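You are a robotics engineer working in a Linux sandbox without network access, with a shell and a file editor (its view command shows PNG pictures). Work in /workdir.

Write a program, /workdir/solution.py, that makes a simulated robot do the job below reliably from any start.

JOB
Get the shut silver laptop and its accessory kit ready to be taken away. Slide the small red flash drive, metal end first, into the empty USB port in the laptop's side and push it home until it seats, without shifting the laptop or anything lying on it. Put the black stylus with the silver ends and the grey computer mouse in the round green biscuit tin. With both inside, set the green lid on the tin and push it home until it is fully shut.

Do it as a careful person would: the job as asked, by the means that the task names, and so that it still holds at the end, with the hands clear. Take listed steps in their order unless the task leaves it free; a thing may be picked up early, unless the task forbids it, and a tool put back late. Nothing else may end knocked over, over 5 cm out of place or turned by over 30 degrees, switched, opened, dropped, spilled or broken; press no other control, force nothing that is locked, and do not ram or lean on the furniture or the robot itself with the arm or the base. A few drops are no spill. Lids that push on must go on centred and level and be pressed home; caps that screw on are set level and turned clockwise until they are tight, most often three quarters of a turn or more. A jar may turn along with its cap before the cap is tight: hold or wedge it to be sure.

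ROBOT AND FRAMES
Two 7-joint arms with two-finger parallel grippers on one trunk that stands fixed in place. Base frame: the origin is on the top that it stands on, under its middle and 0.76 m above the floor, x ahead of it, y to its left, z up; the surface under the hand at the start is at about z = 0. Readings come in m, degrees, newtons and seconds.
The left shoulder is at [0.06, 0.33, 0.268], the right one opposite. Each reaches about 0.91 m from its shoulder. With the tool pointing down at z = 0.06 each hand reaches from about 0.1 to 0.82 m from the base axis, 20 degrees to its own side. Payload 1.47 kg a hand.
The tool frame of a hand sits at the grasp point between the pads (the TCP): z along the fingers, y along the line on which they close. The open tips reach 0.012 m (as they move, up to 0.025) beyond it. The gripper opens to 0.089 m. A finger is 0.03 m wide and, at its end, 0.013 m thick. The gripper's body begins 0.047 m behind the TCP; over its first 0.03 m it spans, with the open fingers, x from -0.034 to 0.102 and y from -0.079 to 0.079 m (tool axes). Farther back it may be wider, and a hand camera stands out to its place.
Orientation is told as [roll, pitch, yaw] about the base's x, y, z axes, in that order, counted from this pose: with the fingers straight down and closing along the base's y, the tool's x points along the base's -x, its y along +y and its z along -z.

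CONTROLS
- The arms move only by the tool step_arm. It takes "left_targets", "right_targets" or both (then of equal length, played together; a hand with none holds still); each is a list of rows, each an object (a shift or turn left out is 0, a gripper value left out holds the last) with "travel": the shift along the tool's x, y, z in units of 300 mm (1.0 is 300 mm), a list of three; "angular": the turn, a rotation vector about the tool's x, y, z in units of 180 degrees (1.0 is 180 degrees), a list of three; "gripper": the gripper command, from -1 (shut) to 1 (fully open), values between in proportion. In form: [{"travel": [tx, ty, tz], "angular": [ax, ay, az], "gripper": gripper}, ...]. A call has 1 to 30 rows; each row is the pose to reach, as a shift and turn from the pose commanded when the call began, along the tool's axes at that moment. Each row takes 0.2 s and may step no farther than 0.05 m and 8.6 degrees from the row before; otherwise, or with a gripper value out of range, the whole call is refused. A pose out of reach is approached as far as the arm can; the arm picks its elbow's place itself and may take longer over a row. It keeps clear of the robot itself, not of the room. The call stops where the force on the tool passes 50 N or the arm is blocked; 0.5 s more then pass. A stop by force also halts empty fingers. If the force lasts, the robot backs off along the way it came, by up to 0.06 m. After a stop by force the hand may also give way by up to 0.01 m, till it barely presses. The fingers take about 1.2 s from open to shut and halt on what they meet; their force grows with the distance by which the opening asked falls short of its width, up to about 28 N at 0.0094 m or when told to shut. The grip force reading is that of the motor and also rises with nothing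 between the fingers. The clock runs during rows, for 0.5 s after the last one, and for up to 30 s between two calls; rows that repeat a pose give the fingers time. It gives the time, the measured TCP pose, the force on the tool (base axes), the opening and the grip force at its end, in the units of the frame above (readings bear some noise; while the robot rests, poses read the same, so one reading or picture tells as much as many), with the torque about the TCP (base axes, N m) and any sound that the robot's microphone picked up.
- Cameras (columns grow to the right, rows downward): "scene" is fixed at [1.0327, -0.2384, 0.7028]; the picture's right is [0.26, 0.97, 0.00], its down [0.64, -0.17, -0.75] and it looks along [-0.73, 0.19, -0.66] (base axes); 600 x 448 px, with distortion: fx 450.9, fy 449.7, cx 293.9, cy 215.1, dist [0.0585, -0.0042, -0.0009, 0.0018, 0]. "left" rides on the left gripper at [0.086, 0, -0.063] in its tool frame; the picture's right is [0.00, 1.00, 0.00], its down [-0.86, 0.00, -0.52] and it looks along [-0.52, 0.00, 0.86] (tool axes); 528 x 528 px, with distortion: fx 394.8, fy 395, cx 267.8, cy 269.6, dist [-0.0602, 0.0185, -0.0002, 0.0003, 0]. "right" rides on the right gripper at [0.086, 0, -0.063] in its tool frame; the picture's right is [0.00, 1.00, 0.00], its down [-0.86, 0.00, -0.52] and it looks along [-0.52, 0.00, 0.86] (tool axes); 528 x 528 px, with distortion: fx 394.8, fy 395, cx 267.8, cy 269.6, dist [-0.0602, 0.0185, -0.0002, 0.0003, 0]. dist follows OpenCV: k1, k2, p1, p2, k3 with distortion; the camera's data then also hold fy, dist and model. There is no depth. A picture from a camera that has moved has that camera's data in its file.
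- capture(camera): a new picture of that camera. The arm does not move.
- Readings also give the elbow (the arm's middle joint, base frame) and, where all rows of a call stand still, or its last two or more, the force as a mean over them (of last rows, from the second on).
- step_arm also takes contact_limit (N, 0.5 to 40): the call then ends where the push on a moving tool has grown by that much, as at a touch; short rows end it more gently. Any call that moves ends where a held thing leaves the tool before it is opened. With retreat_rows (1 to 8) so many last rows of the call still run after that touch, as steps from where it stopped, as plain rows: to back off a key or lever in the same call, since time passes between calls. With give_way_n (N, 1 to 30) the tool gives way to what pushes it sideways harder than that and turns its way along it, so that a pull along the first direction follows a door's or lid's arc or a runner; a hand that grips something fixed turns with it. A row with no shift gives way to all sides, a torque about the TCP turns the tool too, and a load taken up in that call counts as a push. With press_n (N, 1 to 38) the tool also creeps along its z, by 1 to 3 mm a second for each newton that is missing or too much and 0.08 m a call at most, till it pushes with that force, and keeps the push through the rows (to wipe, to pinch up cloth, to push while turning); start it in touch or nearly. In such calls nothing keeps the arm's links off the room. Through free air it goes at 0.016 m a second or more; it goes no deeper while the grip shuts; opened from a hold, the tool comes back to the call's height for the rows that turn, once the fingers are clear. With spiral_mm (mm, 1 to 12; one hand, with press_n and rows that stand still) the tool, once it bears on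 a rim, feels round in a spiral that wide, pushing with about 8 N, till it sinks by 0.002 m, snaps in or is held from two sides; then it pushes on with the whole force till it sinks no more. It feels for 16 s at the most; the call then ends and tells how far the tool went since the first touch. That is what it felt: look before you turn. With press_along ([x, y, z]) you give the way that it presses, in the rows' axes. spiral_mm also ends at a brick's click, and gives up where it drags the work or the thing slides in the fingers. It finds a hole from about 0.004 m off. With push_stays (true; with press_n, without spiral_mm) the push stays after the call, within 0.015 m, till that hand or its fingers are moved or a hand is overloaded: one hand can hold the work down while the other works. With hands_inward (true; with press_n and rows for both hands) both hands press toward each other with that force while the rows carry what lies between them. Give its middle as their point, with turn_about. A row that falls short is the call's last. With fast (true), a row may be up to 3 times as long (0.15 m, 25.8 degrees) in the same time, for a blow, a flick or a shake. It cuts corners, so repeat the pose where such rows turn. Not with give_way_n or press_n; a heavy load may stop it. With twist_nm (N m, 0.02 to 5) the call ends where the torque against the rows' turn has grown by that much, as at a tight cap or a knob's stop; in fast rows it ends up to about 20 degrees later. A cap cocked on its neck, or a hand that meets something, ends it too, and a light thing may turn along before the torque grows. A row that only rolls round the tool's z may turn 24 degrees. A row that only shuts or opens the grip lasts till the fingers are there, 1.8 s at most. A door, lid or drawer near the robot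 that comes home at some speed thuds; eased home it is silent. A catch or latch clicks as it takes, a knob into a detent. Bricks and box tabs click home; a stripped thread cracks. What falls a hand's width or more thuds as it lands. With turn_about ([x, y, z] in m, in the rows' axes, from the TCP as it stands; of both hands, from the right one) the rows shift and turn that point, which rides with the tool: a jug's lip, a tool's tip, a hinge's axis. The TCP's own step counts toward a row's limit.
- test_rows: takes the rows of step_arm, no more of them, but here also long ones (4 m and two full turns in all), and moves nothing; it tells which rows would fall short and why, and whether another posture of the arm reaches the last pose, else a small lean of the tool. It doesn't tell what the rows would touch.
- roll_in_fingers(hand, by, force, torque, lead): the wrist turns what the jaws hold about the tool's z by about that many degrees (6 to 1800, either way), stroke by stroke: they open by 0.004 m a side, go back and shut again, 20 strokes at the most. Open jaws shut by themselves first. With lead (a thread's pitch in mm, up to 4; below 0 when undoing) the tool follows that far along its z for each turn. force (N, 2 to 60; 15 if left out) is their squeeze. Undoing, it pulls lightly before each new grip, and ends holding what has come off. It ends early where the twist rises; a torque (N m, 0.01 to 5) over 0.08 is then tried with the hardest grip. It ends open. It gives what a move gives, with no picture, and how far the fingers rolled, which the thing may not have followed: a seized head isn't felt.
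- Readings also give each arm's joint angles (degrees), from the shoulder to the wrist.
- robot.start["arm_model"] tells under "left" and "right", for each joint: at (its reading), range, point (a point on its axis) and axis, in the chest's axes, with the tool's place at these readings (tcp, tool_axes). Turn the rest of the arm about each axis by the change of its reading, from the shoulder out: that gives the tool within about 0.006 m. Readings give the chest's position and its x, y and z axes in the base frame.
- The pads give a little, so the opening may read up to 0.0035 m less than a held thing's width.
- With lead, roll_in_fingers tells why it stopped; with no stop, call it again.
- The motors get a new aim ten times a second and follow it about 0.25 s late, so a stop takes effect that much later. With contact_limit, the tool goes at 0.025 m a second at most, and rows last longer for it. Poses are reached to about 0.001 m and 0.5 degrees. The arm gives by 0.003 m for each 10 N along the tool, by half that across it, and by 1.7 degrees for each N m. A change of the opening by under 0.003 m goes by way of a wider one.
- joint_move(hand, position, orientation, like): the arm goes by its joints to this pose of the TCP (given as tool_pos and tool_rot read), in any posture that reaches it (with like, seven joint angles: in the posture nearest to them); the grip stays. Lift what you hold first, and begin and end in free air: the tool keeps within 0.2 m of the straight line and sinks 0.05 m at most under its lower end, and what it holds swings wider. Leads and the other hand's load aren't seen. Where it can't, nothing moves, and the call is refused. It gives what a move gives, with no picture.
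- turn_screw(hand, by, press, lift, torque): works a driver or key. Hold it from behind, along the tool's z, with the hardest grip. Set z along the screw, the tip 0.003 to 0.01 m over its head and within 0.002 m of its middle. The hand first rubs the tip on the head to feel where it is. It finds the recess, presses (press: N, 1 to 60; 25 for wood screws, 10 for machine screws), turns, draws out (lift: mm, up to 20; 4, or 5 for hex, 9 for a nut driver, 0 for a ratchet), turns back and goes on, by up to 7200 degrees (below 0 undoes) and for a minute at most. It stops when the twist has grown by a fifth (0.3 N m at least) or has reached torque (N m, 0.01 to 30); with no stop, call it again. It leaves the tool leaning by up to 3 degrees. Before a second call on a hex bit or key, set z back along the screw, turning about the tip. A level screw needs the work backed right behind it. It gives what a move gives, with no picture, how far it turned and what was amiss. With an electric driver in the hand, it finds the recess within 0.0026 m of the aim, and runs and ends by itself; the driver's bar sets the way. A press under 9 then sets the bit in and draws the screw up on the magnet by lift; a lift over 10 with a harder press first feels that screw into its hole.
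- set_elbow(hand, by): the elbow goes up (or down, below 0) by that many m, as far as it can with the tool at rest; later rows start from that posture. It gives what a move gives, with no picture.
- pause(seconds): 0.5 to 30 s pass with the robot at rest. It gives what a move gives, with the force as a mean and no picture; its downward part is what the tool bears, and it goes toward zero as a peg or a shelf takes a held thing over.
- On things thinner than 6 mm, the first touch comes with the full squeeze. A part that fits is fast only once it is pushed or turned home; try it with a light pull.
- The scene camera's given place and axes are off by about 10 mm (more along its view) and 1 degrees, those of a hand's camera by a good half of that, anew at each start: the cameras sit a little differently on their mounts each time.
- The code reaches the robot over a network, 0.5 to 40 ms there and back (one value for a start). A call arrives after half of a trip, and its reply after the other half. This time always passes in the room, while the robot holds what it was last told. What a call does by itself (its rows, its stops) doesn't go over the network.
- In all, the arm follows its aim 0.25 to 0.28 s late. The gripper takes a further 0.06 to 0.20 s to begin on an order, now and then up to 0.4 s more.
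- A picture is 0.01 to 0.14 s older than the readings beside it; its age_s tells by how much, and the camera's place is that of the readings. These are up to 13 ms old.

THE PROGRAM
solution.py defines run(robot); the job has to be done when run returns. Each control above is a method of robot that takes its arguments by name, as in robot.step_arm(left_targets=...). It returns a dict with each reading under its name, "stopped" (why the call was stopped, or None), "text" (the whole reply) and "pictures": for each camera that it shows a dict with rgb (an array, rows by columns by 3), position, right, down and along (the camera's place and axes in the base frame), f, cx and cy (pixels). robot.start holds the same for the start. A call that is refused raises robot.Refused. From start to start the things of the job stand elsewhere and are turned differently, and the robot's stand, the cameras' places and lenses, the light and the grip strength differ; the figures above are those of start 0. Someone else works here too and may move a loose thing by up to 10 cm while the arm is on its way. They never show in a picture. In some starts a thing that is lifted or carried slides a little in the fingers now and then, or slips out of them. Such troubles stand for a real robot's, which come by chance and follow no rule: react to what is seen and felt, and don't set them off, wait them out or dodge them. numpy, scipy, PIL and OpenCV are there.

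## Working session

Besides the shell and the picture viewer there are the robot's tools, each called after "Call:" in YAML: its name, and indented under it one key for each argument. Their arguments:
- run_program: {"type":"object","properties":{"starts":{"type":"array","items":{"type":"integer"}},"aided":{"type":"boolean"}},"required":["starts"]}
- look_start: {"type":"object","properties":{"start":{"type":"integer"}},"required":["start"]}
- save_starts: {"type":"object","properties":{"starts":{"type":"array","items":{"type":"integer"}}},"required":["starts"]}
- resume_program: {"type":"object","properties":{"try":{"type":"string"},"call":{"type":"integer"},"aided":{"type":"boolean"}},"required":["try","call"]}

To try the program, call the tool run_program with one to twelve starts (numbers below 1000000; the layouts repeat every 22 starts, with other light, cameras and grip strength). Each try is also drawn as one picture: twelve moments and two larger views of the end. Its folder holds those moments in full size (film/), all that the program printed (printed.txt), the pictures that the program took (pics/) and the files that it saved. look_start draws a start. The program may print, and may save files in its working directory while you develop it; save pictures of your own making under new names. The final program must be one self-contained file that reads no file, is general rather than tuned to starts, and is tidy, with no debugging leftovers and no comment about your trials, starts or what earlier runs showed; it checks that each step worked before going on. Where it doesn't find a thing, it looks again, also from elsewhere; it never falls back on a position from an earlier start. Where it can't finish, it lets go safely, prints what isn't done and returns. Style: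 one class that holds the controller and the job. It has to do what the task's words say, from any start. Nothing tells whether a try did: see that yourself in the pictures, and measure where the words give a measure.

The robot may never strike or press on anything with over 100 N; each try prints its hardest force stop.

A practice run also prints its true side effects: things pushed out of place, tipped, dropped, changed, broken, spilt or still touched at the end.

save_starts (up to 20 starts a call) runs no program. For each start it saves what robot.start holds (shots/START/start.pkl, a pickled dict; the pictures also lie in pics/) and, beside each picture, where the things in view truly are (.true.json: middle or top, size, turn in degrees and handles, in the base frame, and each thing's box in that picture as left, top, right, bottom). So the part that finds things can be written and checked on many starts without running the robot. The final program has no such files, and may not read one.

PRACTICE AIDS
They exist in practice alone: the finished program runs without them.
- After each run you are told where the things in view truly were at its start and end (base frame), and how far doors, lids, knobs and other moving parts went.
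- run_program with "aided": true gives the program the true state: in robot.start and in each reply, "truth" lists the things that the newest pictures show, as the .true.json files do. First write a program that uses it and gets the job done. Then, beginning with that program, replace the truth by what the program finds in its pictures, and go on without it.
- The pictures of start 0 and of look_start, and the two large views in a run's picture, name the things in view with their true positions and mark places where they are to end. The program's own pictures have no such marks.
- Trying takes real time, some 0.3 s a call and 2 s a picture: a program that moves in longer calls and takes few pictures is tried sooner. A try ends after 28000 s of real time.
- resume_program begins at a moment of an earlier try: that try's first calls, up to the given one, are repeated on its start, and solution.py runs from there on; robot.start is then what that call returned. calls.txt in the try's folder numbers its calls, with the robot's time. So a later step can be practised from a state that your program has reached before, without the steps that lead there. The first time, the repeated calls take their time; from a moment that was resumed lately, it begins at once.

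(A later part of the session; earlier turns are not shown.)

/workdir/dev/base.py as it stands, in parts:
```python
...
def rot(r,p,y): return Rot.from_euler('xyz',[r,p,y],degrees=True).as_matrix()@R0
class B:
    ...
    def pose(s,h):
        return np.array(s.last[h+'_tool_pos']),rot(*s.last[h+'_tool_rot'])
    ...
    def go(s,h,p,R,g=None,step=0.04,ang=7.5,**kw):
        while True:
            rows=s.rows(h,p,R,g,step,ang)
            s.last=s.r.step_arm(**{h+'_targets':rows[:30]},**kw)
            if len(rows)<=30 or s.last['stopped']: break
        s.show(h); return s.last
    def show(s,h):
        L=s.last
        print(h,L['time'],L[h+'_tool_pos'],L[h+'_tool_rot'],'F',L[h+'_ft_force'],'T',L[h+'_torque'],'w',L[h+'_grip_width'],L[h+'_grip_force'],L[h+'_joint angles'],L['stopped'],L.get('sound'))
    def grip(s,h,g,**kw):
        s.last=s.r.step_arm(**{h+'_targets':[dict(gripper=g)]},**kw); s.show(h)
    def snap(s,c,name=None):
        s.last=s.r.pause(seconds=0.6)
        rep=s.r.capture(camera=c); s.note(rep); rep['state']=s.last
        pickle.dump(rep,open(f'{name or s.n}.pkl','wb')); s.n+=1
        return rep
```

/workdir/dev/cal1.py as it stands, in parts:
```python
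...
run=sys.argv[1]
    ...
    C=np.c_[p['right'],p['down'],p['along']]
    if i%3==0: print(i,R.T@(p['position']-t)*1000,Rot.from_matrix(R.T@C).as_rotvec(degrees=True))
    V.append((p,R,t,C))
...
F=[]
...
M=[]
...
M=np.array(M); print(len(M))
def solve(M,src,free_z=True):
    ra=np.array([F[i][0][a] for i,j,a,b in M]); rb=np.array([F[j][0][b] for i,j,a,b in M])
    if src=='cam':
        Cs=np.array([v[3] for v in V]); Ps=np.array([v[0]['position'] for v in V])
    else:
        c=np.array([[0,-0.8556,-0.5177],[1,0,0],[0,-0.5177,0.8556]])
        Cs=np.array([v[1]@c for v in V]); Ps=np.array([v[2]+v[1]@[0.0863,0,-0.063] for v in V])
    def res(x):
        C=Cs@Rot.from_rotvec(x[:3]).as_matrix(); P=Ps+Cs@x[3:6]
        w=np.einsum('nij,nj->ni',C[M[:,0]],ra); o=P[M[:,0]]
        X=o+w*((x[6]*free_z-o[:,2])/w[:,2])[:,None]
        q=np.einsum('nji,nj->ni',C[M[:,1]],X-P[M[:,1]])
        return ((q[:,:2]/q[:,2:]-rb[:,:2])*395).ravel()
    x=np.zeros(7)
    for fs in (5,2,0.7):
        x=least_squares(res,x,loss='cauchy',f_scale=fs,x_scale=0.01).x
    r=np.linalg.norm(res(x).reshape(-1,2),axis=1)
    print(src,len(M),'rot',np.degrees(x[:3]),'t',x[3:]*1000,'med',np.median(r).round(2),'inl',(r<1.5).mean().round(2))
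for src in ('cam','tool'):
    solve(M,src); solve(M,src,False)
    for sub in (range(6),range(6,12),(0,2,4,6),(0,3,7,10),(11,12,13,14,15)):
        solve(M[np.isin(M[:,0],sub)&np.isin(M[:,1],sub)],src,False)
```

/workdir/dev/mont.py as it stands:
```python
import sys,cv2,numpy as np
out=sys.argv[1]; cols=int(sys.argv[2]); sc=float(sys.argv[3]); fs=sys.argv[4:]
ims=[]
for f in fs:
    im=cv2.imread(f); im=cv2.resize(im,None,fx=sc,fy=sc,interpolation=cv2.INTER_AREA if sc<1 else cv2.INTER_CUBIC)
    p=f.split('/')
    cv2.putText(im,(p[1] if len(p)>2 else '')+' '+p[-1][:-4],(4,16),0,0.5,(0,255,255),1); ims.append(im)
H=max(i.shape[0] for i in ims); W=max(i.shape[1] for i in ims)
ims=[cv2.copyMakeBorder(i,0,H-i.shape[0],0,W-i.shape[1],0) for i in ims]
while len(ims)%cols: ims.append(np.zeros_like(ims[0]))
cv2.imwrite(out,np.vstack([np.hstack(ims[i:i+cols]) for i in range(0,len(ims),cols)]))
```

```bash
cd /workdir; python3 - <<'EOF'
s=open('dev/cal1.py').read()
s=s[:s.index('for src in (')].replace("if i%3==0: print","if 0: print")
s+='''
ra=np.array([F[i][0][a] for i,j,a,b in M]); rb=np.array([F[j][0][b] for i,j,a,b in M])
Cs=np.array([v[3] for v in V]); Ps=np.array([v[0]['position'] for v in V]); n=len(V)
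def mk(intr,per):
    def res(x,raw=False):
        e=x[11:].reshape(n,6) if per else np.zeros((n,6))
        C=Rot.from_rotvec(e[:,:3]).as_matrix()@Cs@Rot.from_rotvec(x[:3]).as_matrix(); P=Ps+Cs@x[3:6]+e[:,3:]
        def fix(r):
            r=r.copy(); u=r[:,:2]; rr=(u**2).sum(1)[:,None]
            if intr: r[:,:2]=u*(1+x[6:8]+x[10]*rr)+x[8:10]
            return r
        a,b=fix(ra),fix(rb)
        w=np.einsum('nij,nj->ni',C[M[:,0]],a); o=P[M[:,0]]
        X=o+w*((-o[:,2])/w[:,2])[:,None]
        q=np.einsum('nji,nj->ni',C[M[:,1]],X-P[M[:,1]])
        r=((q[:,:2]/q[:,2:]-b[:,:2])*395)
        if raw: return r
        r=r/np.sqrt(1+(r**2).sum(1)/0.7**2)[:,None]
        return np.r_[r.ravel(),(e/([0.002]*3+[0.001]*3)).ravel(),x[6:11]]
    x=np.zeros(11+6*n*per); x[:6]=X0
    x=least_squares(res,x,x_scale=0.01,max_nfev=25).x
    r=np.linalg.norm(res(x,True),axis=1)
    print(intr,per,'rot',np.degrees(x[:3]),'t',x[3:6]*1000,'intr',x[6:11],'med',np.median(r).round(2),(r<1.5).mean().round(2))
    if per:
        e=x[11:].reshape(n,6); print(np.c_[np.degrees(e[:,:3]),e[:,3:]*1000].round(2)) if not intr else 0
X0=np.r_[np.radians([-0.45,0.26,-0.3]),-0.0027,0.004,-0.003] if run.endswith('t0') else np.r_[np.radians([-0.74,0.69,-0.14]),0.001,0.0023,-0.0104]
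mk(0,0);mk(1,0);mk(0,1);mk(1,1)
'''
open('dev/cal2.py','w').write(s)
EOF
python3 dev/cal2.py runs/005_start0; python3 dev/cal2.py runs/005_start22
```

```text
sift 3.032137393951416 [1300, 1277, 1283, 1257, 1104, 1261, 1236, 1117, 1223, 1223, 1258, 1275, 1321, 1274, 1273, 1295, 1248, 547, 469, 463]
8225
0 0 rot [-0.4267  0.2742 -0.2909] t [-2.7184  4.2468 -3.1892] intr [0. 0. 0. 0. 0.] med 1.38 0.53
1 0 rot [-0.2706  0.1874 -0.2887] t [-2.7735  4.3996 -4.0096] intr [-0.0029 -0.002   0.0018  0.0023 -0.0048] med 1.35 0.54
0 1 rot [-0.4423  0.1879 -0.2029] t [-2.4175  4.1974 -3.1009] intr [-0. -0.  0. -0.  0.] med 1.3 0.55
[[-0.03  0.01 -0.01 -0.19  0.13 -0.18]
 [-0.01  0.03 -0.02 -0.1   0.1   0.07]
 [-0.02 -0.    0.    0.06 -0.21  0.08]
 [-0.02  0.03  0.02  0.29  0.07 -0.  ]
 [-0.01  0.03  0.02 -0.27 -0.03  0.01]
 [-0.02  0.01  0.   -0.06  0.1   0.05]
 [ 0.    0.07  0.06  0.1  -0.14  0.3 ]
 [ 0.04  0.03  0.02 -0.01 -0.14  0.13]
 [ 0.01  0.03  0.    0.04  0.21 -0.01]
 [-0.01 -0.   -0.02  0.09 -0.14  0.09]
 [-0.01  0.01 -0.   -0.19  0.25 -0.12]
 [ 0.01  0.02 -0.02  0.1  -0.03 -0.16]
 [-0.06  0.03  0.04 -0.14  0.33 -0.23]
 [ 0.06  0.01 -0.03  0.09 -0.56 -0.53]
 [ 0.01  0.05 -0.04  0.14 -0.17 -0.11]
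 [ 0.02  0.02 -0.   -0.09 -0.04 -0.03]
 [-0.01 -0.03 -0.02 -0.16 -0.31  0.15]
 [ 0.    0.02 -0.03  0.21  0.03  0.05]
 [ 0.    0.01 -0.02 -0.07  0.32  0.13]
 [ 0.01 -0.01  0.04  0.16  0.24  0.08]]
1 1 rot [-0.4982  0.1007 -0.1273] t [-2.5008  3.5768 -4.4523] intr [-0.0076 -0.008   0.0019  0.0006 -0.0027] med 1.28 0.55
sift 3.91409969329834 [1274, 1268, 1272, 1271, 1119, 1253, 1289, 1133, 1203, 1196, 1219, 1239, 1303, 1269, 1268, 1271, 1224, 587, 514, 571]
8389
0 0 rot [-0.7235  0.7002 -0.1329] t [  0.8871   2.4368 -10.4172] intr [0. 0. 0. 0. 0.] med 1.18 0.59
1 0 rot [-0.648   0.6327 -0.1324] t [  0.8479   2.4996 -10.7627] intr [-0.0015 -0.0009  0.0014  0.0012 -0.0013] med 1.18 0.59
0 1 rot [-0.7546  0.6217 -0.0381] t [  1.1921   2.3053 -10.5076] intr [ 0. -0. -0.  0.  0.] med 1.12 0.6
[[ 0.02  0.03 -0.01 -0.11 -0.1  -0.12]
 [ 0.01 -0.01 -0.02  0.08 -0.16  0.33]
 [-0.02  0.   -0.01 -0.05  0.03 -0.03]
 [-0.    0.03  0.01  0.14 -0.07 -0.14]
 [-0.01  0.01  0.   -0.11  0.11  0.02]
 [-0.02  0.02 -0.01  0.07 -0.05  0.08]
 [ 0.04  0.05  0.04  0.05  0.03  0.01]
 [-0.01  0.05  0.03  0.03  0.15 -0.01]
 [ 0.    0.05  0.03 -0.14  0.04 -0.07]
 [-0.02 -0.03 -0.02 -0.18 -0.03  0.13]
 [-0.03  0.01 -0.01  0.03 -0.08  0.13]
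 [ 0.02  0.02 -0.    0.03 -0.05 -0.05]
 [-0.04  0.02  0.04 -0.06  0.28 -0.29]
 [ 0.02  0.03 -0.02  0.14 -0.23  0.  ]
 [-0.01  0.02 -0.01  0.14 -0.14 -0.04]
 [ 0.03  0.01 -0.01 -0.02  0.01 -0.1 ]
 [-0.02 -0.02 -0.05  0.05  0.08 -0.2 ]
 [ 0.04  0.01 -0.    0.05 -0.01 -0.02]
 [ 0.01 -0.01  0.02 -0.08  0.1   0.18]
 [-0.02  0.01 -0.02 -0.04  0.08  0.03]]
1 1 rot [-0.8175  0.5673  0.0066] t [  1.1392   1.9906 -11.3593] intr [-0.005  -0.0051  0.0012 -0.0005 -0.0018] med 1.11 0.6
```

```bash
cd /workdir; cat > dev/port1.py <<'EOF'
import pickle,numpy as np,cv2,sys
from scipy.spatial.transform import Rotation as Rot
from scipy import ndimage as ni
from scipy.optimize import least_squares
np.set_printoptions(precision=2,suppress=True,linewidth=160)
def cam(p,x):
    C=np.c_[p['right'],p['down'],p['along']]
    return p['position']+C@x[3:],C@Rot.from_rotvec(x[:3]).as_matrix()
def proj(p,x,X):
    o,C=cam(p,x); q=(X-o)@C
    return cv2.projectPoints(q.reshape(-1,3),np.zeros(3),np.zeros(3),np.array([[p['f'],0,p['cx']],[0,p['fy'],p['cy']],[0,0,1]]),p['dist'])[0].reshape(X.shape[:-1]+(2,))
x=np.r_[np.radians([-0.44,0.24,-0.27]),-0.0026,0.0042,-0.0032]
a=np.radians(5); u=np.array([np.cos(a),np.sin(a),0]); n=np.array([-np.sin(a),np.cos(a),0]); c=np.array([0.55,0.05,0])
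out=[]
for f in ['004_start0/1','004_start0/2','004_start0/3','004_start0/4','005_start0/16','005_start0/17','005_start0/18']:
    p=pickle.load(open(f'runs/{f}.pkl','rb'))['pictures']['right']
    row=[]
    for off in (-0.1625,-0.1600,-0.1575):
        U,Z=np.meshgrid(np.arange(0.060,0.120,0.0001),np.arange(0.018,-0.002,-0.0001))
        X=c+U[...,None]*u+off*n+Z[...,None]*[0,0,1]
        uv=proj(p,x,X).astype(np.float32)
        im=cv2.remap(p['rgb'],uv[...,0],uv[...,1],cv2.INTER_CUBIC)
        g=im[...,0].astype(float); sub=g[:,300:520]
        lab,k=ni.label(sub<(np.percentile(sub,3)+np.median(sub[60:140]))/2)
        for i,s in enumerate(ni.find_objects(lab)):
            if 100<s[1].stop-s[1].start<160 and 30<s[0].stop-s[0].start<70: print(f,off,'u',90+(s[1].start+s[1].stop-1)/20,'w',(s[1].stop-s[1].start)/10,'z',18-(s[0].start+s[0].stop-1)/20,'h',(s[0].stop-s[0].start)/10)
        row.append(im[...,::-1])
    out.append(np.hstack(row))
cv2.imwrite('dev/m.png',(255*(np.vstack(out)/255.)**0.7).astype(np.uint8))
EOF
python3 dev/port1.py
```

```text
(no output)
```

View /workdir/dev/m.png

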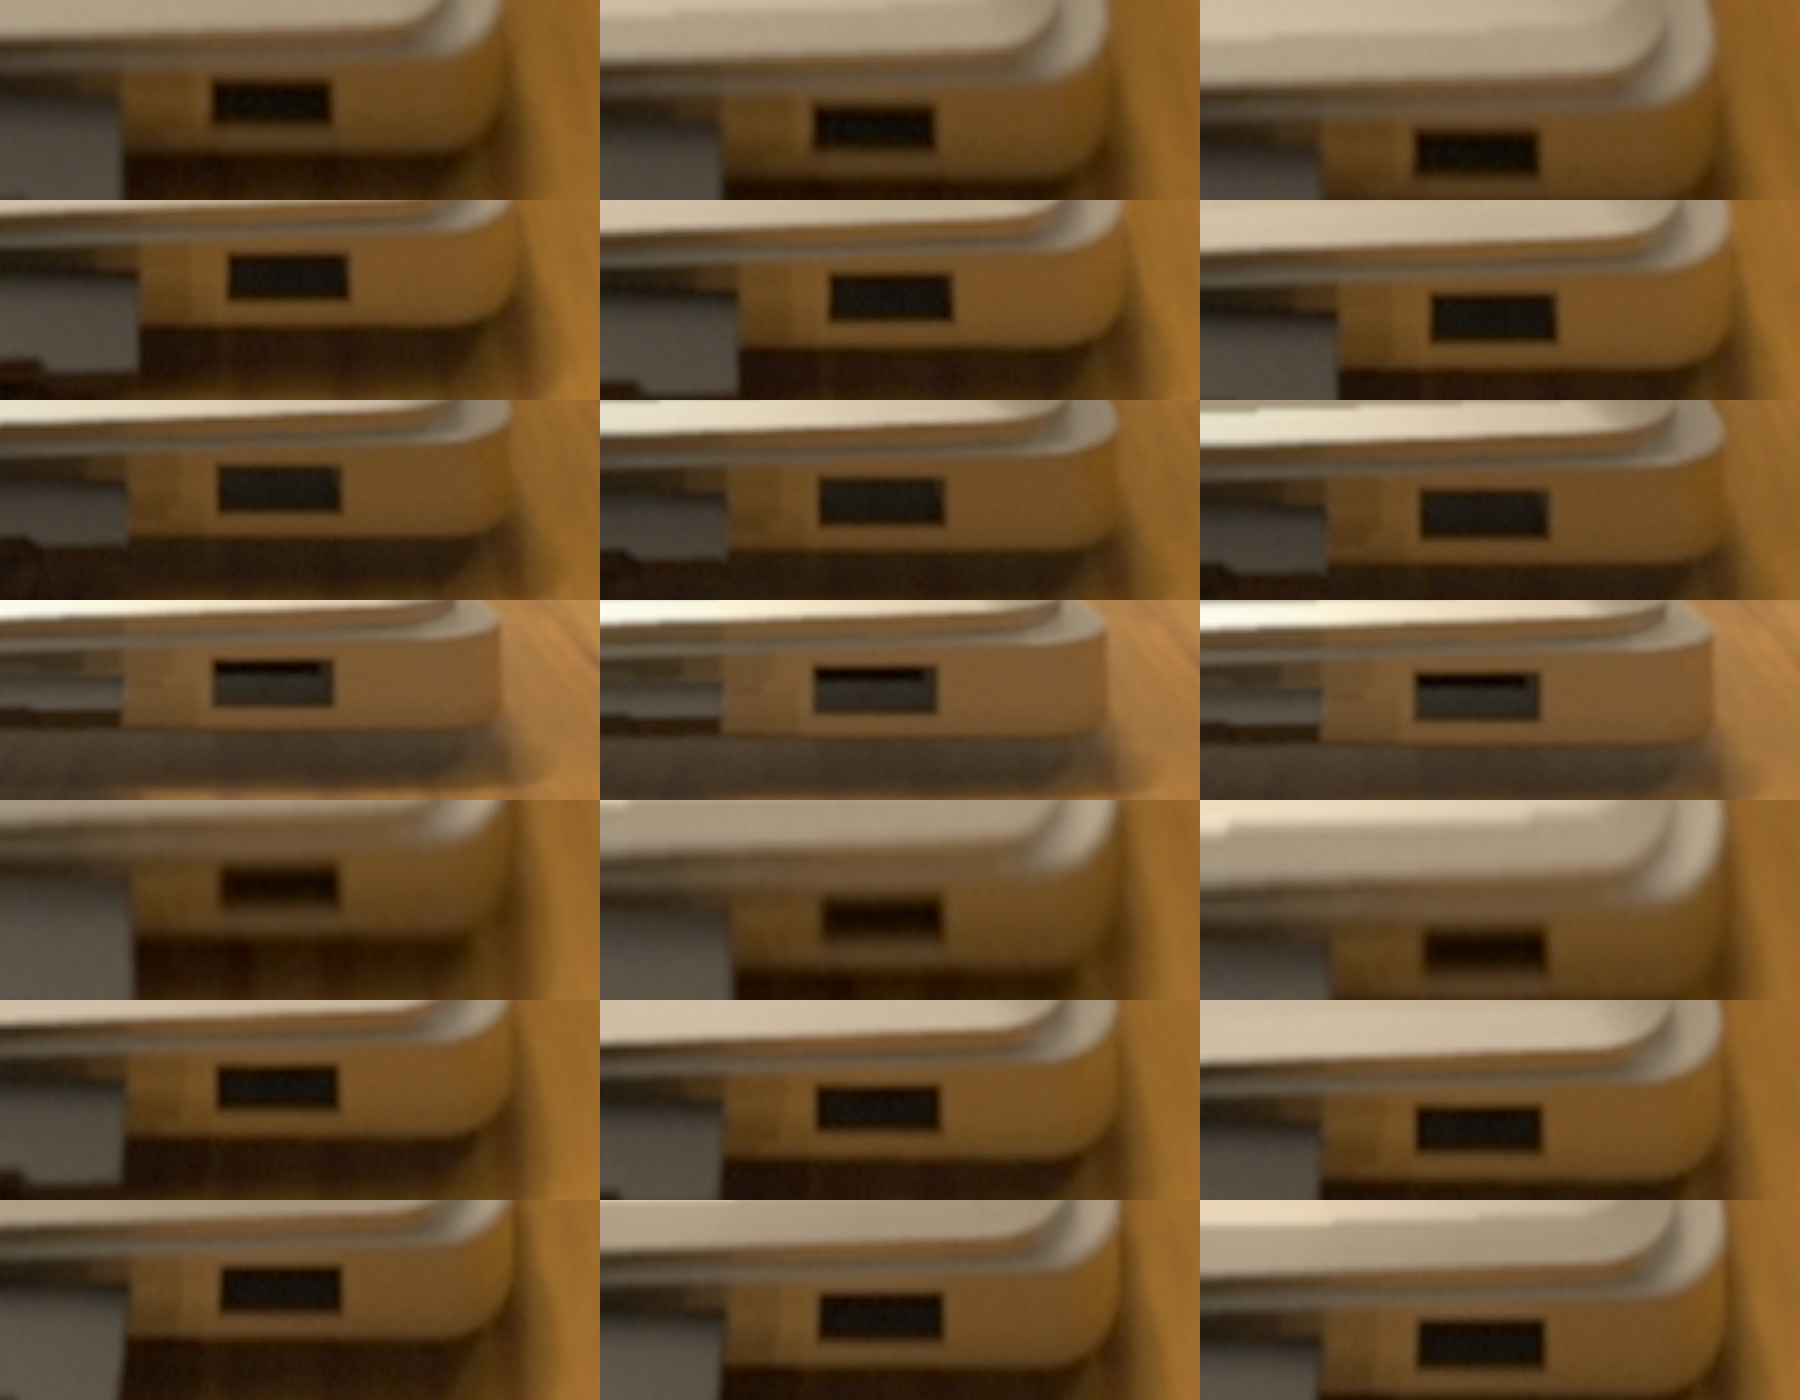

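```bash
cd /workdir; python3 - <<'EOF'
s=open('dev/base.py').read()
s=s.replace("""        print(h,L['time'],L[h+'_tool_pos'],L[h+'_tool_rot'],'F',L[h+'_ft_force'],'T',L[h+'_torque'],'w',L[h+'_grip_width'],L[h+'_grip_force'],L[h+'_joint angles'],L['stopped'],L.get('sound'))""",
"""        extra={k:v for k,v in L.items() if not k.startswith(('left_','right_','chest','left j','right j')) and k not in ('text','time','truth','pictures','stopped')}
        print(h[0],L['time'],L[h+'_tool_pos'],L[h+'_tool_rot'],'F',L.get(h+'_mean force',L[h+'_ft_force']),'T',L[h+'_torque'],'w',L[h+'_grip_width'],L[h+'_grip_force'],(L['stopped'] or '')[:40],extra or '')""")
s=s.replace("s.show(h); return s.last","return s.last")
s+='''
    def fine(s,h,p,R,n=3):
        for k in range(n):
            rows=s.rows(h,p,R); s.last=s.r.step_arm(**{h+'_targets':rows+rows[-1:]})
def Rz(a): return Rot.from_euler('z',a,degrees=True).as_matrix()
def Ry(a): return Rot.from_euler('y',a,degrees=True).as_matrix()
def Rx(a): return Rot.from_euler('x',a,degrees=True).as_matrix()
def tr(b,*names):
    rep=b.r.capture(camera='scene')
    print([(t['name'],t['centre'],t['yaw'],t['tilt']) for t in rep['truth'] if t['name'] in names])
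'''
open('dev/base.py','w').write(s)
EOF
cat > dev/e4.py <<'EOF'
def run(robot):
    b=B(robot); h='right'
    b.go('left',[0.28,0.33,0.3],rot(0,0,0))
    b.go(h,[0.469,-0.22,0.08],rot(0,0,0),g=-0.3)
    b.fine(h,[0.469,-0.22,0.04],rot(0,0,0)); b.snap(h)
    b.fine(h,[0.469,-0.22,0.0262],rot(0,0,0)); b.show(h); b.snap(h)
    b.grip(h,-1); b.snap(h); b.show(h)
    b.go(h,[0.469,-0.22,0.15],rot(0,0,0),step=0.02); b.snap(h)
    for y in (-90,-180,-265): b.go(h,[0.5,-0.22,0.15],rot(0,0,y))
    a=np.radians(5); u=np.array([np.cos(a),np.sin(a),0]); n=np.array([-np.sin(a),np.cos(a),0]); c=np.array([0.55,0.05,0])
    port=c+0.088*u-0.1625*n+[0,0,0.0093]
    tcp=port-0.043*n+[0,0,0.0262-0.0035]
    R=rot(0,0,95)
    b.go(h,tcp-0.02*n+[0,0,0.05],R)
    for d in (0.02,0.01,0.003):
        for k in range(3):
            b.fine(h,tcp-d*n,R,1); p,_=b.pose(h); print(((p-tcp)@np.c_[u,n,[0,0,1]]*1000).round(1),b.last[h+'_tool_rot'])
        b.snap(h)
    for k in range(18):
        b.last=robot.step_arm(right_targets=[dict(travel=[-0.001/0.3,0,0])]*4)
        p,_=b.pose(h); F=np.array(b.last['right_mean force'])@np.c_[u,n,[0,0,1]]
        print(((p-tcp)@np.c_[u,n,[0,0,1]]*1000).round(1),F.round(1),b.last['right_torque'],b.last['text'].split('chest axes')[1][55:],b.last['stopped'])
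        if F[1]<-8: break
    b.snap(h); tr(b,'laptop','flash drive')
EOF
cat dev/base.py dev/e4.py > solution.py
```

```text
(no output)
```

Call:
run_program:
  starts: [0]
  aided: true

```text
start 0: the program ran to its end; ended at 65 s after 58 calls; force stops 0; side effects: spare drive is still touched; picture: runs/006_start0/film.png
truly, at the start (base frame, m): stylus middle [0.601, -0.249, 0.005], turned -160.0 degrees; tin top [0.293, -0.083, 0.004], turned -11.0 degrees; computer mouse middle [0.079, -0.16, 0.019], turned 124.0 degrees; biscuit tin middle [0.293, -0.083, 0.043], turned -11.0 degrees; kitchen scale tare button middle [0.503, 0.035, 0.06], slid to -0.0 (shut 0.0, open 0.002); kitchen scale middle [0.589, 0.09, 0.053], turned -90.0 degrees; laptop lid middle [0.548, 0.05, 0.014], turned to -0.0 degrees (shut 0.0, open 105.0); notebook middle [0.59, 0.09, 0.037], turned 0.0 degrees; laptop middle [0.55, 0.05, 0.007], turned -85.0 degrees; notebook middle [0.59, 0.09, 0.025], turned 0.0 degrees; lid middle [0.28, 0.21, 0.017], turned -90.0 degrees; flash drive middle [0.486, -0.22, 0.004], turned -90.0 degrees; memory card middle [0.342, -0.415, 0.001], turned -20.0 degrees; memory card middle [0.625, -0.102, 0.009], turned 5.0 degrees; mug middle [0.48, -0.51, 0.053], turned 115.0 degrees; stylus stand middle [0.575, -0.41, 0.025], turned -90.0 degrees
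truly, at the end (base frame, m): stylus middle [0.601, -0.249, 0.005], turned -160.0 degrees; tin top [0.293, -0.083, 0.004], turned -11.0 degrees; computer mouse middle [0.079, -0.16, 0.019], turned 124.0 degrees; biscuit tin middle [0.293, -0.083, 0.043], turned -11.0 degrees; flash drive middle [0.654, -0.118, 0.009], turned 5.0 degrees; memory card middle [0.625, -0.102, 0.009], turned 5.0 degrees; laptop middle [0.55, 0.05, 0.007], turned -85.0 degrees; laptop lid middle [0.548, 0.05, 0.014], turned to -0.0 degrees (shut 0.0, open 105.0); kitchen scale tare button middle [0.503, 0.035, 0.06], slid to -0.0 (shut 0.0, open 0.002); notebook middle [0.59, 0.09, 0.025], turned 0.0 degrees; notebook middle [0.59, 0.09, 0.037], turned 0.0 degrees; kitchen scale middle [0.589, 0.09, 0.053], turned -90.0 degrees; stylus stand middle [0.575, -0.41, 0.025], turned -90.0 degrees; pen middle [0.719, -0.428, 0.075], turned -132.0 degrees; marker pen middle [0.697, -0.433, 0.072], turned 37.0 degrees; lid middle [0.28, 0.21, 0.017], turned -90.0 degrees
truly, parts that move: kitchen scale tare button slides from 0 (shut) to 2 (open) mm: -0 at the start, -0 to -0 on the way, -0 at the end; laptop lid turns from 0 (shut) to 105 (open) degrees: -0 at the start, -0 to -0 on the way, -0 at the end
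r 11.1 [0.469, -0.2197, 0.0257] [0.2, 0.0, 0.0] F [0.5, 0.6, -0.5] T [0.02, 0.0, 0.02] w 0.031 0.1  
r 13.8 [0.469, -0.2197, 0.0256] [0.2, 0.0, 0.0] F [-0.07, -0.28, 0.09] T [0.02, 0.0, -0.02] w 0.0146 27.8  
r 14.9 [0.469, -0.2197, 0.0256] [0.2, 0.0, 0.0] F [-0.07, 0.03, -0.14] T [0.02, -0.03, -0.01] w 0.0146 27.8  
[ -0.2 -19.4   0.2] [0.0, 0.2, 94.9]
[ -0.6 -20.4   0.1] [0.1, 0.2, 94.9]
[  0.8 -19.7   0.1] [-0.1, -0.3, 94.9]
[ -0.8 -10.4   0. ] [0.1, 0.2, 95.3]
[ 0.7 -9.6 -0.1] [-0.1, -0.3, 94.8]
[-0.5 -9.9  0.1] [0.0, 0.2, 94.8]
[ 0.  -3.2  0.3] [0.0, 0.2, 95.3]
[ 0.1 -2.5  0. ] [0.2, -0.2, 95.1]
[ 0.8 -4.1 -0.3] [0.2, -0.2, 95.1]
[ 0.3 -2.5  0. ] [-0.1 -0.1 -0. ] [0.01, -0.01, -0.01]  None
[ 0.5 -1.3 -0.3] [-0.3 -0.1  0.2] [-0.01, 0.06, 0.0]  None
[ 1.1 -0.2 -0.4] [ 0.1 -0.  -0.4] [0.01, -0.04, -0.01]  None
[ 0.7  0.1 -0.4] [ 0.6 -1.4 -0.1] [-0.05, -0.05, 0.0]  None
[ 0.6  0.1 -0.4] [ 0.6 -2.6 -0. ] [-0.07, 0.0, -0.04]  None
[ 0.6  0.1 -0.4] [-0.1 -3.7  0.9] [-0.05, 0.0, 0.03]  None
[ 0.8  0.2 -0.5] [-1.1 -5.2  1.2] [-0.07, 0.04, 0.04]  None
[ 0.9  4.5 -0.7] [0.1 0.5 0.1] [0.0, -0.05, 0.0]  None
[ 0.4  5.7 -0.6] [-0.   0.  -0.1] [-0.02, 0.02, -0.06]  None
[ 0.6  6.6 -0.9] [ 0.1 -0.1 -0.2] [0.0, 0.0, 0.02]  None
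[ 0.6  6.6 -0.9] [ 0.  -0.   0.1] [-0.02, -0.02, 0.01]  None
[ 0.3  9.  -0.8] [ 0.  -0.3 -0.2] [-0.01, -0.01, 0.0]  None
[ 0.3  9.  -0.8] [ 0.1 -0.3 -0.3] [0.02, -0.04, 0.01]  None
[ 0.8  9.8 -0.5] [-0.2 -0.1 -0.2] [-0.01, 0.0, -0.01]  None
[ 0.3 10.7 -0.9] [-0.  -1.3 -0.1] [-0.08, 0.03, 0.02]  None
[ 0.8 10.8 -0.7] [-0.4 -2.5  0.1] [-0.05, 0.01, 0.03]  None
[ 0.6 11.8 -0.9] [-0.7 -2.9 -0.1] [-0.09, 0.03, 0.01] eard: snap None
[ 0.6 11.8 -0.9] [ 0.1 -3.6 -1. ] [-0.09, -0.01, 0.01]  None
[('flash drive', [0.654, -0.118, 0.009], 5.0, 90), ('laptop', [0.55, 0.05, 0.007], -85.0, 0)]
```

```bash
cd /workdir; P=runs/006_start0/pics; python3 dev/mont.py dev/m.png 4 0.9 $(ls $P/0*_right.png | tail -8); python3 -c "
import pickle
d=pickle.load(open('runs/006_start0/7.pkl','rb')); print(d['state'].keys())"
```

```text
dict_keys(['stopped', 'text', 'time', 'left_tool_pos', 'left_tool_rot', 'left_ft_force', 'left_mean force', 'left_torque', 'left_grip_width', 'left_grip_force', 'left_joint angles', 'left_elbow', 'right_tool_pos', 'right_tool_rot', 'right_ft_force', 'right_mean force', 'right_torque', 'right_grip_width', 'right_grip_force', 'right_joint angles', 'right_elbow', 'chest position', 'chest axes', 'truth', 'pictures'])
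```

View /workdir/dev/m.png

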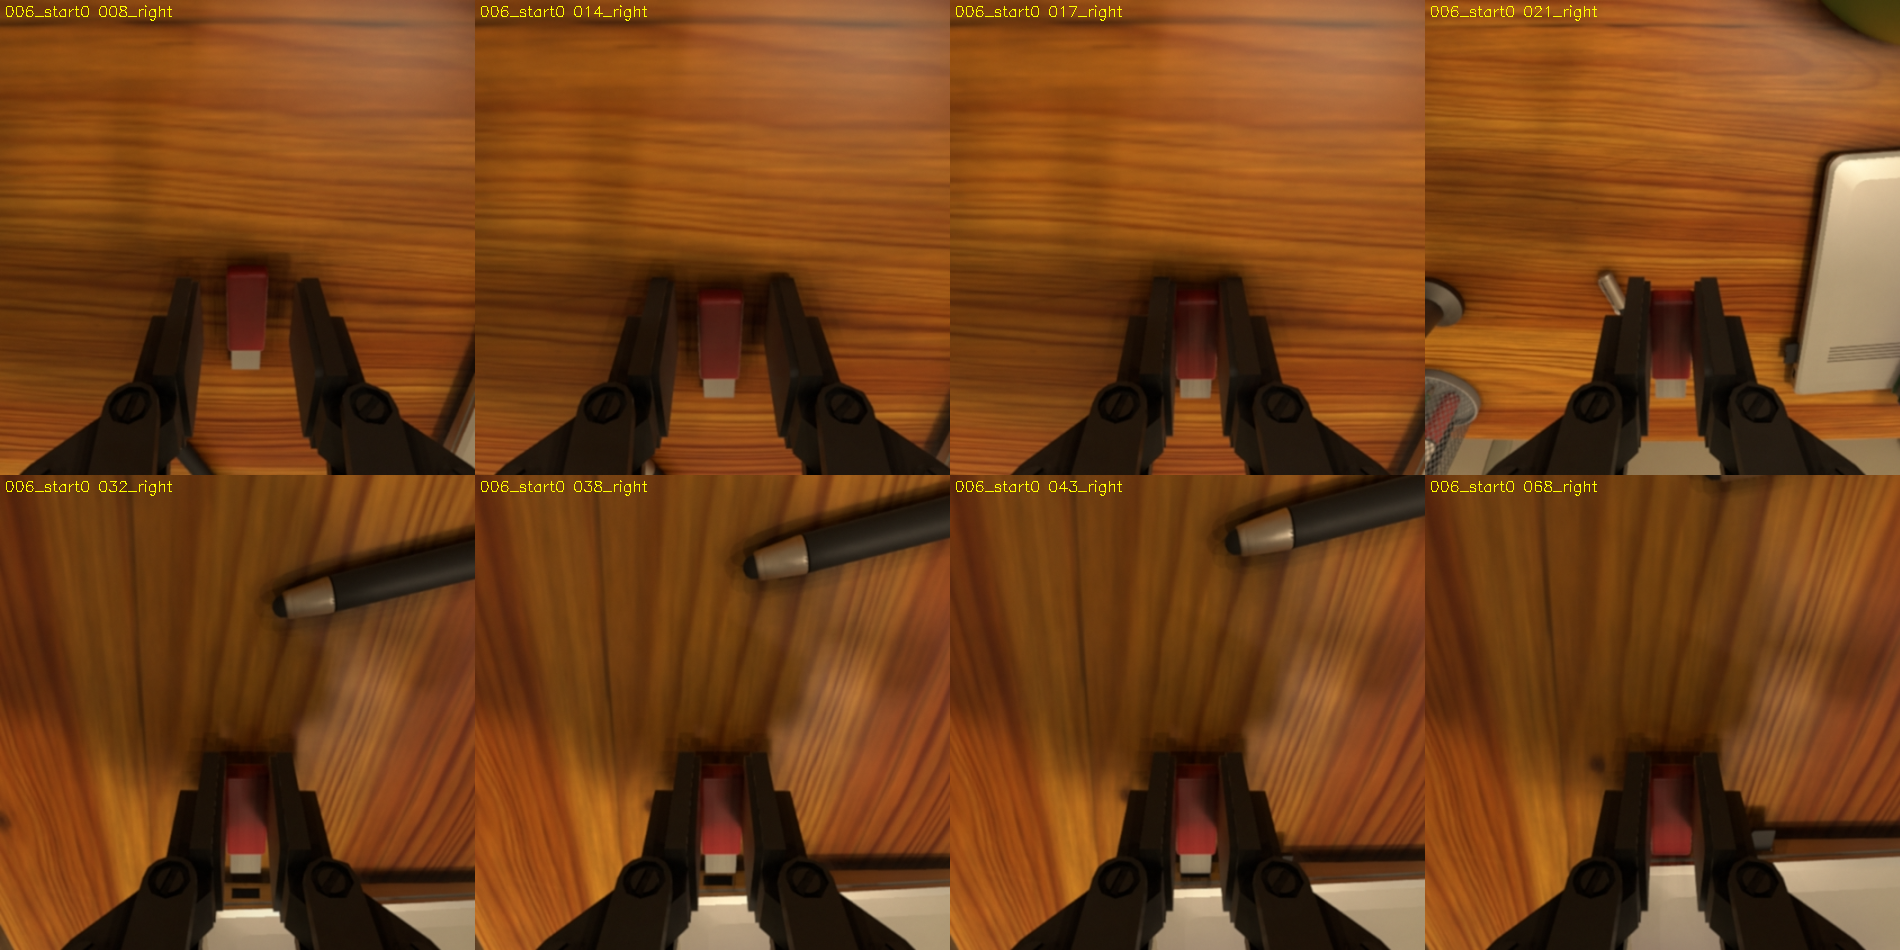

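```bash
cd /workdir; sed -n 24,38p runs/006_start0/calls.txt | tr '\n' ';'; cat > dev/e5.py <<'EOF'
def run(robot):
    b=B(robot); h='right'
    a=np.radians(5); u=np.array([np.cos(a),np.sin(a),0]); n=np.array([-np.sin(a),np.cos(a),0]); c=np.array([0.55,0.05,0])
    A=np.c_[u,n,[0,0,1]]
    port=c+0.088*u-0.1625*n+[0,0,0.0093]
    tcp=port-0.043*n+[0,0,0.0262-0.0035]
    R=rot(0,0,95)
    b.last=robot.pause(seconds=0.5)
    def rep(tag):
        p,_=b.pose(h); L=b.last
        print(tag,L['time'],((p-tcp)@A*1000).round(1),(np.array(L['right_ft_force'])@A).round(1),L['text'].split('chest axes')[1].split(']]')[1][:200],(L['stopped'] or '')[:14])
    for du,dz in ((0.5,-0.7),(0,-0.7),(1,-0.7),(-0.5,-0.7),(1.5,-0.7),(0.5,0),(0.5,-1.4),(0.5,0.5),(0.5,-2)):
        o=A@[du,0,dz]*0.001
        b.go(h,tcp+o-0.006*n,R); b.fine(h,tcp+o-0.003*n,R,1); rep(f'{du} {dz} pre')
        b.last=robot.step_arm(right_targets=[dict(travel=[-0.001*k/0.3,0,0]) for k in range(1,10)],contact_limit=3); rep('   post')
        b.last=robot.step_arm(right_targets=[dict(travel=[0.002*k/0.3,0,0]) for k in range(1,6)])
    o=A@[2,0,0.5]*0.001
    b.fine(h,tcp+o-0.002*n,R,2); rep('spiral pre')
    b.last=robot.step_arm(right_targets=[dict(travel=[0,0,0])]*5,press_n=6,press_along=[-1,0,0],spiral_mm=3); rep('spiral'); print(b.last['stopped'], [k for k in b.last if not k.startswith(('left','right_'))])
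    tr(b,'laptop','flash drive')
    for k in range(14):
        b.last=robot.step_arm(right_targets=[dict(travel=[-0.002/0.3,0,0])]*3); rep('push')
    tr(b,'laptop','flash drive')
EOF
cat dev/base.py dev/e5.py > solution.py
```

```text
24 30.8 s step_arm;25 31.7 s step_arm;26 32.8 s pause;27 32.9 s capture;28 33.8 s step_arm;29 34.7 s step_arm;30 35.6 s step_arm;31 36.7 s pause;32 36.7 s capture;33 37.7 s step_arm;34 38.6 s step_arm;35 39.5 s step_arm;36 40.6 s pause;37 40.6 s capture;38 42.0 s step_arm;
```

Call:
resume_program:
  try: "006_start0"
  call: 26
  aided: true

```text
start 0: the program ran to its end; ended at 102 s after 56 calls; force stops 0; side effects: spare drive is still touched; picture: runs/007_start0/film.png
truly, at the start (base frame, m): stylus middle [0.601, -0.249, 0.005], turned -160.0 degrees; tin top [0.293, -0.083, 0.004], turned -11.0 degrees; computer mouse middle [0.079, -0.16, 0.019], turned 124.0 degrees; biscuit tin middle [0.293, -0.083, 0.043], turned -11.0 degrees; kitchen scale tare button middle [0.503, 0.035, 0.06], slid to -0.0 (shut 0.0, open 0.002); kitchen scale middle [0.589, 0.09, 0.053], turned -90.0 degrees; laptop lid middle [0.548, 0.05, 0.014], turned to -0.0 degrees (shut 0.0, open 105.0); notebook middle [0.59, 0.09, 0.037], turned 0.0 degrees; laptop middle [0.55, 0.05, 0.007], turned -85.0 degrees; notebook middle [0.59, 0.09, 0.025], turned 0.0 degrees; lid middle [0.28, 0.21, 0.017], turned -90.0 degrees; flash drive middle [0.486, -0.22, 0.004], turned -90.0 degrees; memory card middle [0.342, -0.415, 0.001], turned -20.0 degrees; memory card middle [0.625, -0.102, 0.009], turned 5.0 degrees; mug middle [0.48, -0.51, 0.053], turned 115.0 degrees; stylus stand middle [0.575, -0.41, 0.025], turned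 -90.0 degrees
truly, at the end (base frame, m): stylus middle [0.601, -0.249, 0.005], turned -160.0 degrees; tin top [0.293, -0.083, 0.004], turned -11.0 degrees; computer mouse middle [0.079, -0.16, 0.019], turned 124.0 degrees; biscuit tin middle [0.293, -0.083, 0.043], turned -11.0 degrees; flash drive middle [0.655, -0.102, 0.009], turned 6.0 degrees; memory card middle [0.627, -0.086, 0.009], turned 6.0 degrees; laptop middle [0.548, 0.064, 0.007], turned -84.0 degrees; laptop lid middle [0.546, 0.064, 0.014], turned to -0.0 degrees (shut 0.0, open 105.0); kitchen scale tare button middle [0.501, 0.046, 0.06], slid to -0.0 (shut 0.0, open 0.002); notebook middle [0.586, 0.103, 0.037], turned 1.0 degrees; notebook middle [0.587, 0.104, 0.025], turned 1.0 degrees; kitchen scale middle [0.586, 0.103, 0.053], turned -89.0 degrees; stylus stand middle [0.575, -0.41, 0.025], turned -90.0 degrees; lid middle [0.28, 0.21, 0.017], turned -90.0 degrees; pen middle [0.719, -0.428, 0.075], turned -132.0 degrees; marker pen middle [0.697, -0.433, 0.072], turned 37.0 degrees
truly, parts that move: kitchen scale tare button slides from 0 (shut) to 2 (open) mm: -0 at the start, -0 to -0 on the way, -0 at the end; laptop lid turns from 0 (shut) to 105 (open) degrees: -0 at the start, -0 to -0 on the way, -0 at the end
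1 -0.2] [ 0.7  0.1 -0.1] 
stopped in row 7 (right hand): the force on the tool changed by as much as was asked; the commanded pose now lies on the row's line, as far along as the tool got stopped in row
0.5 -1.4 pre 66.3 [ 1.3 -3.5 -1.3] [ 0.1  0.1 -0.1]  
   post 68.2 [ 1.4 -0.1 -2.1] [-0.3 -0.4 -0.3] 
stopped in row 7 (right hand): the force on the tool changed by as much as was asked; the commanded pose now lies on the row's line, as far along as the tool got stopped in row
0.5 0.5 pre 71.3 [ 0.4 -4.   0.9] [ 0.  -1.  -0.8]  
   post 73.3 [ 0.2 -0.1  0.7] [ 0.2 -1.1  0.6] 
stopped in row 7 (right hand): the force on the tool changed by as much as was asked; the commanded pose now lies on the row's line, as far along as the tool got stopped in row
0.5 -2 pre 76.4 [-0.1 -3.2 -2.1] [ 0.2  0.6 -0.2]  
   post 78.3 [ 0.3  0.  -2.3] [ 0.9 -1.2 -0.4] 
stopped in row 7 (right hand): the force on the tool changed by as much as was asked; the commanded pose now lies on the row's line, as far along as the tool got stopped in row
spiral pre 81.6 [ 1.9 -2.5  0. ] [-0.  -0.2  0.5]  
spiral 86.5 [ 0.2 12.  -0.6] [-0.9 -0.9 -0.5] 
heard: snap
stopped in row 5 (right hand): it sank and bears again, or is held from two sides; the commanded pose is now the measured one stopped in row
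stopped in row 5 (right hand): it sank and bears again, or is held from two sides; the commanded pose is now the measured one ['stopped', 'text', 'time', "right joints allow a turn about the tool's z of", 'the right tool went since the first touch', 'chest position', 'chest axes', 'heard', 'stopped in row 5 (right hand)', 'truth', 'pictures']
[('flash drive', [0.653, -0.118, 0.009], 5.0, 90), ('laptop', [0.55, 0.05, 0.007], -85.0, 0)]
push 87.7 [ 0.2 12.  -0.5] [-1.4 -3.6  0.3]  
push 88.8 [ 0.3 12.1 -0.5] [-4.7 -6.2  2.3]  
push 89.9 [ 0.3 12.2 -0.4] [-2.9 -8.4  2.4]  
push 91.0 [ 0.3 12.2 -0.5] [-3.8 -9.7  2.7]  
push 92.2 [ 0.4 12.3 -0.5] [ -5.9 -12.3   4.8]  
push 93.3 [ 0.4 12.5 -0.5] [ -6.8 -15.3   5.8]  
push 94.4 [ 0.1 12.6 -0.4] [ -7.2 -17.7   6.1]  
push 95.5 [ 1.4 13.5 -0.7] [ -5.6 -17.9   5.1]  
push 96.6 [ 1.6 13.8 -0.7] [ -6.4 -19.5   5.2]  
push 97.7 [ 2.6 14.8 -0.9] [ -4.2 -19.8   5.3]  
push 98.8 [ 2.7 15.1 -1. ] [ -3.9 -21.6   4.8]  
push 99.9 [ 3.8 17.3 -1.1] [ -0.5 -21.9   2.7]  
push 101.0 [ 4.3 18.1 -1.2] [ -3.5 -22.6   4.8]  
push 102.2 [ 3.5 30.1 -1.5] [  3.5 -10.2  -0.7]  
[('flash drive', [0.655, -0.102, 0.009], 6.0, 90), ('laptop', [0.548, 0.064, 0.007], -84.0, 0)]
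```

```bash
cd /workdir; grep -v '^stopped' runs/007_start0/printed.txt | head -14 | cut -c1-90
```

```text
0.5 -0.7 pre 35.6 [ 0.8 -2.  -1.3] [0.1 0.4 0.7]  
   post 37.4 [ 0.9 -0.  -0.9] [ 0.6 -0.8  0.2] 
0 -0.7 pre 40.6 [-0.2 -2.6 -0.8] [ 0.2  1.  -0.8]  
   post 42.9 [ 0.1  6.  -0.2] [ 1.9 -0.5  0.4]  
1 -0.7 pre 46.0 [ 0.8 -2.9 -0.6] [-0.5  0.4 -0.8]  
   post 48.3 [ 0.2  6.8 -0.6] [-0.1  0.5 -0.8]  
-0.5 -0.7 pre 51.5 [-0.2 -3.4 -0.3] [ 1.   0.9 -1. ]  
   post 53.3 [-0.5 -0.1 -0.6] [ 0.  -1.1 -0.3] 
1.5 -0.7 pre 56.4 [ 2.1 -2.9 -0.4] [ 0.4 -0.1 -0.1]  
   post 58.2 [ 1.6 -0.2 -0.6] [ 0.2 -0.5  0.6] 
0.5 0 pre 61.3 [ 0.2 -3.3 -0.1] [-0.1 -0.3 -0.9]  
   post 63.2 [ 0.6  0.1 -0.2] [ 0.7  0.1 -0.1] 
0.5 -1.4 pre 66.3 [ 1.3 -3.5 -1.3] [ 0.1  0.1 -0.1]  
   post 68.2 [ 1.4 -0.1 -2.1] [-0.3 -0.4 -0.3] 
```

```bash
cd /workdir; cat > dev/e6.py <<'EOF'
def run(robot):
    b=B(robot); h='left'
    b.go('right',[0.38,-0.35,0.3],rot(0,0,0))
    b.go(h,[0.28,0.3,0.2],rot(0,0,0))
    b.go(h,[0.28,0.36,0.15],rot(0,0,-90)); b.snap(h)
    b.go(h,[0.28,0.33,0.06],rot(0,0,-90)@Ry(-25)); b.snap(h)
    b.go(h,[0.293,0.07,0.2],rot(0,0,-90))
    b.go(h,[0.293,0.06,0.12],rot(0,0,-90)@Ry(-25)); b.snap(h)
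    b.go(h,[0.293,-0.04,0.22],rot(0,0,-90)); b.snap(h)
    b.go(h,[0.28,0.21,0.15],rot(0,0,-90),g=0); 
    b.fine(h,[0.28,0.21,0.07],rot(0,0,-90),1); b.snap(h)
    b.go(h,[0.28,0.21,0.03],rot(0,0,-90),step=0.002,contact_limit=3); b.show(h)
    p,R=b.pose(h); b.go(h,p+[0,0,0.002],R)
    b.grip(h,-1); b.snap(h); b.show(h)
    b.go(h,[0.28,0.21,0.17],rot(0,0,-90),step=0.02); b.snap(h); b.show(h); tr(b,'lid')
    b.go(h,[0.293,-0.083,0.17],rot(0,0,-90),step=0.02)
    b.fine(h,[0.293,-0.083,0.14],rot(0,0,-90),1); b.snap(h); b.show(h); tr(b,'lid')
    b.go(h,[0.293,-0.083,0.10],rot(0,0,-90),step=0.002,contact_limit=3); b.show(h); tr(b,'lid','biscuit tin')
    for k in range(22):
        b.last=robot.step_arm(left_targets=[dict(travel=[0,0,0.001/0.3])]*3); b.show(h)
        if b.last['left_mean force'][2]>38: break
    tr(b,'lid','biscuit tin')
EOF
cat dev/base.py dev/e6.py > solution.py
```

```text
(no output)
```

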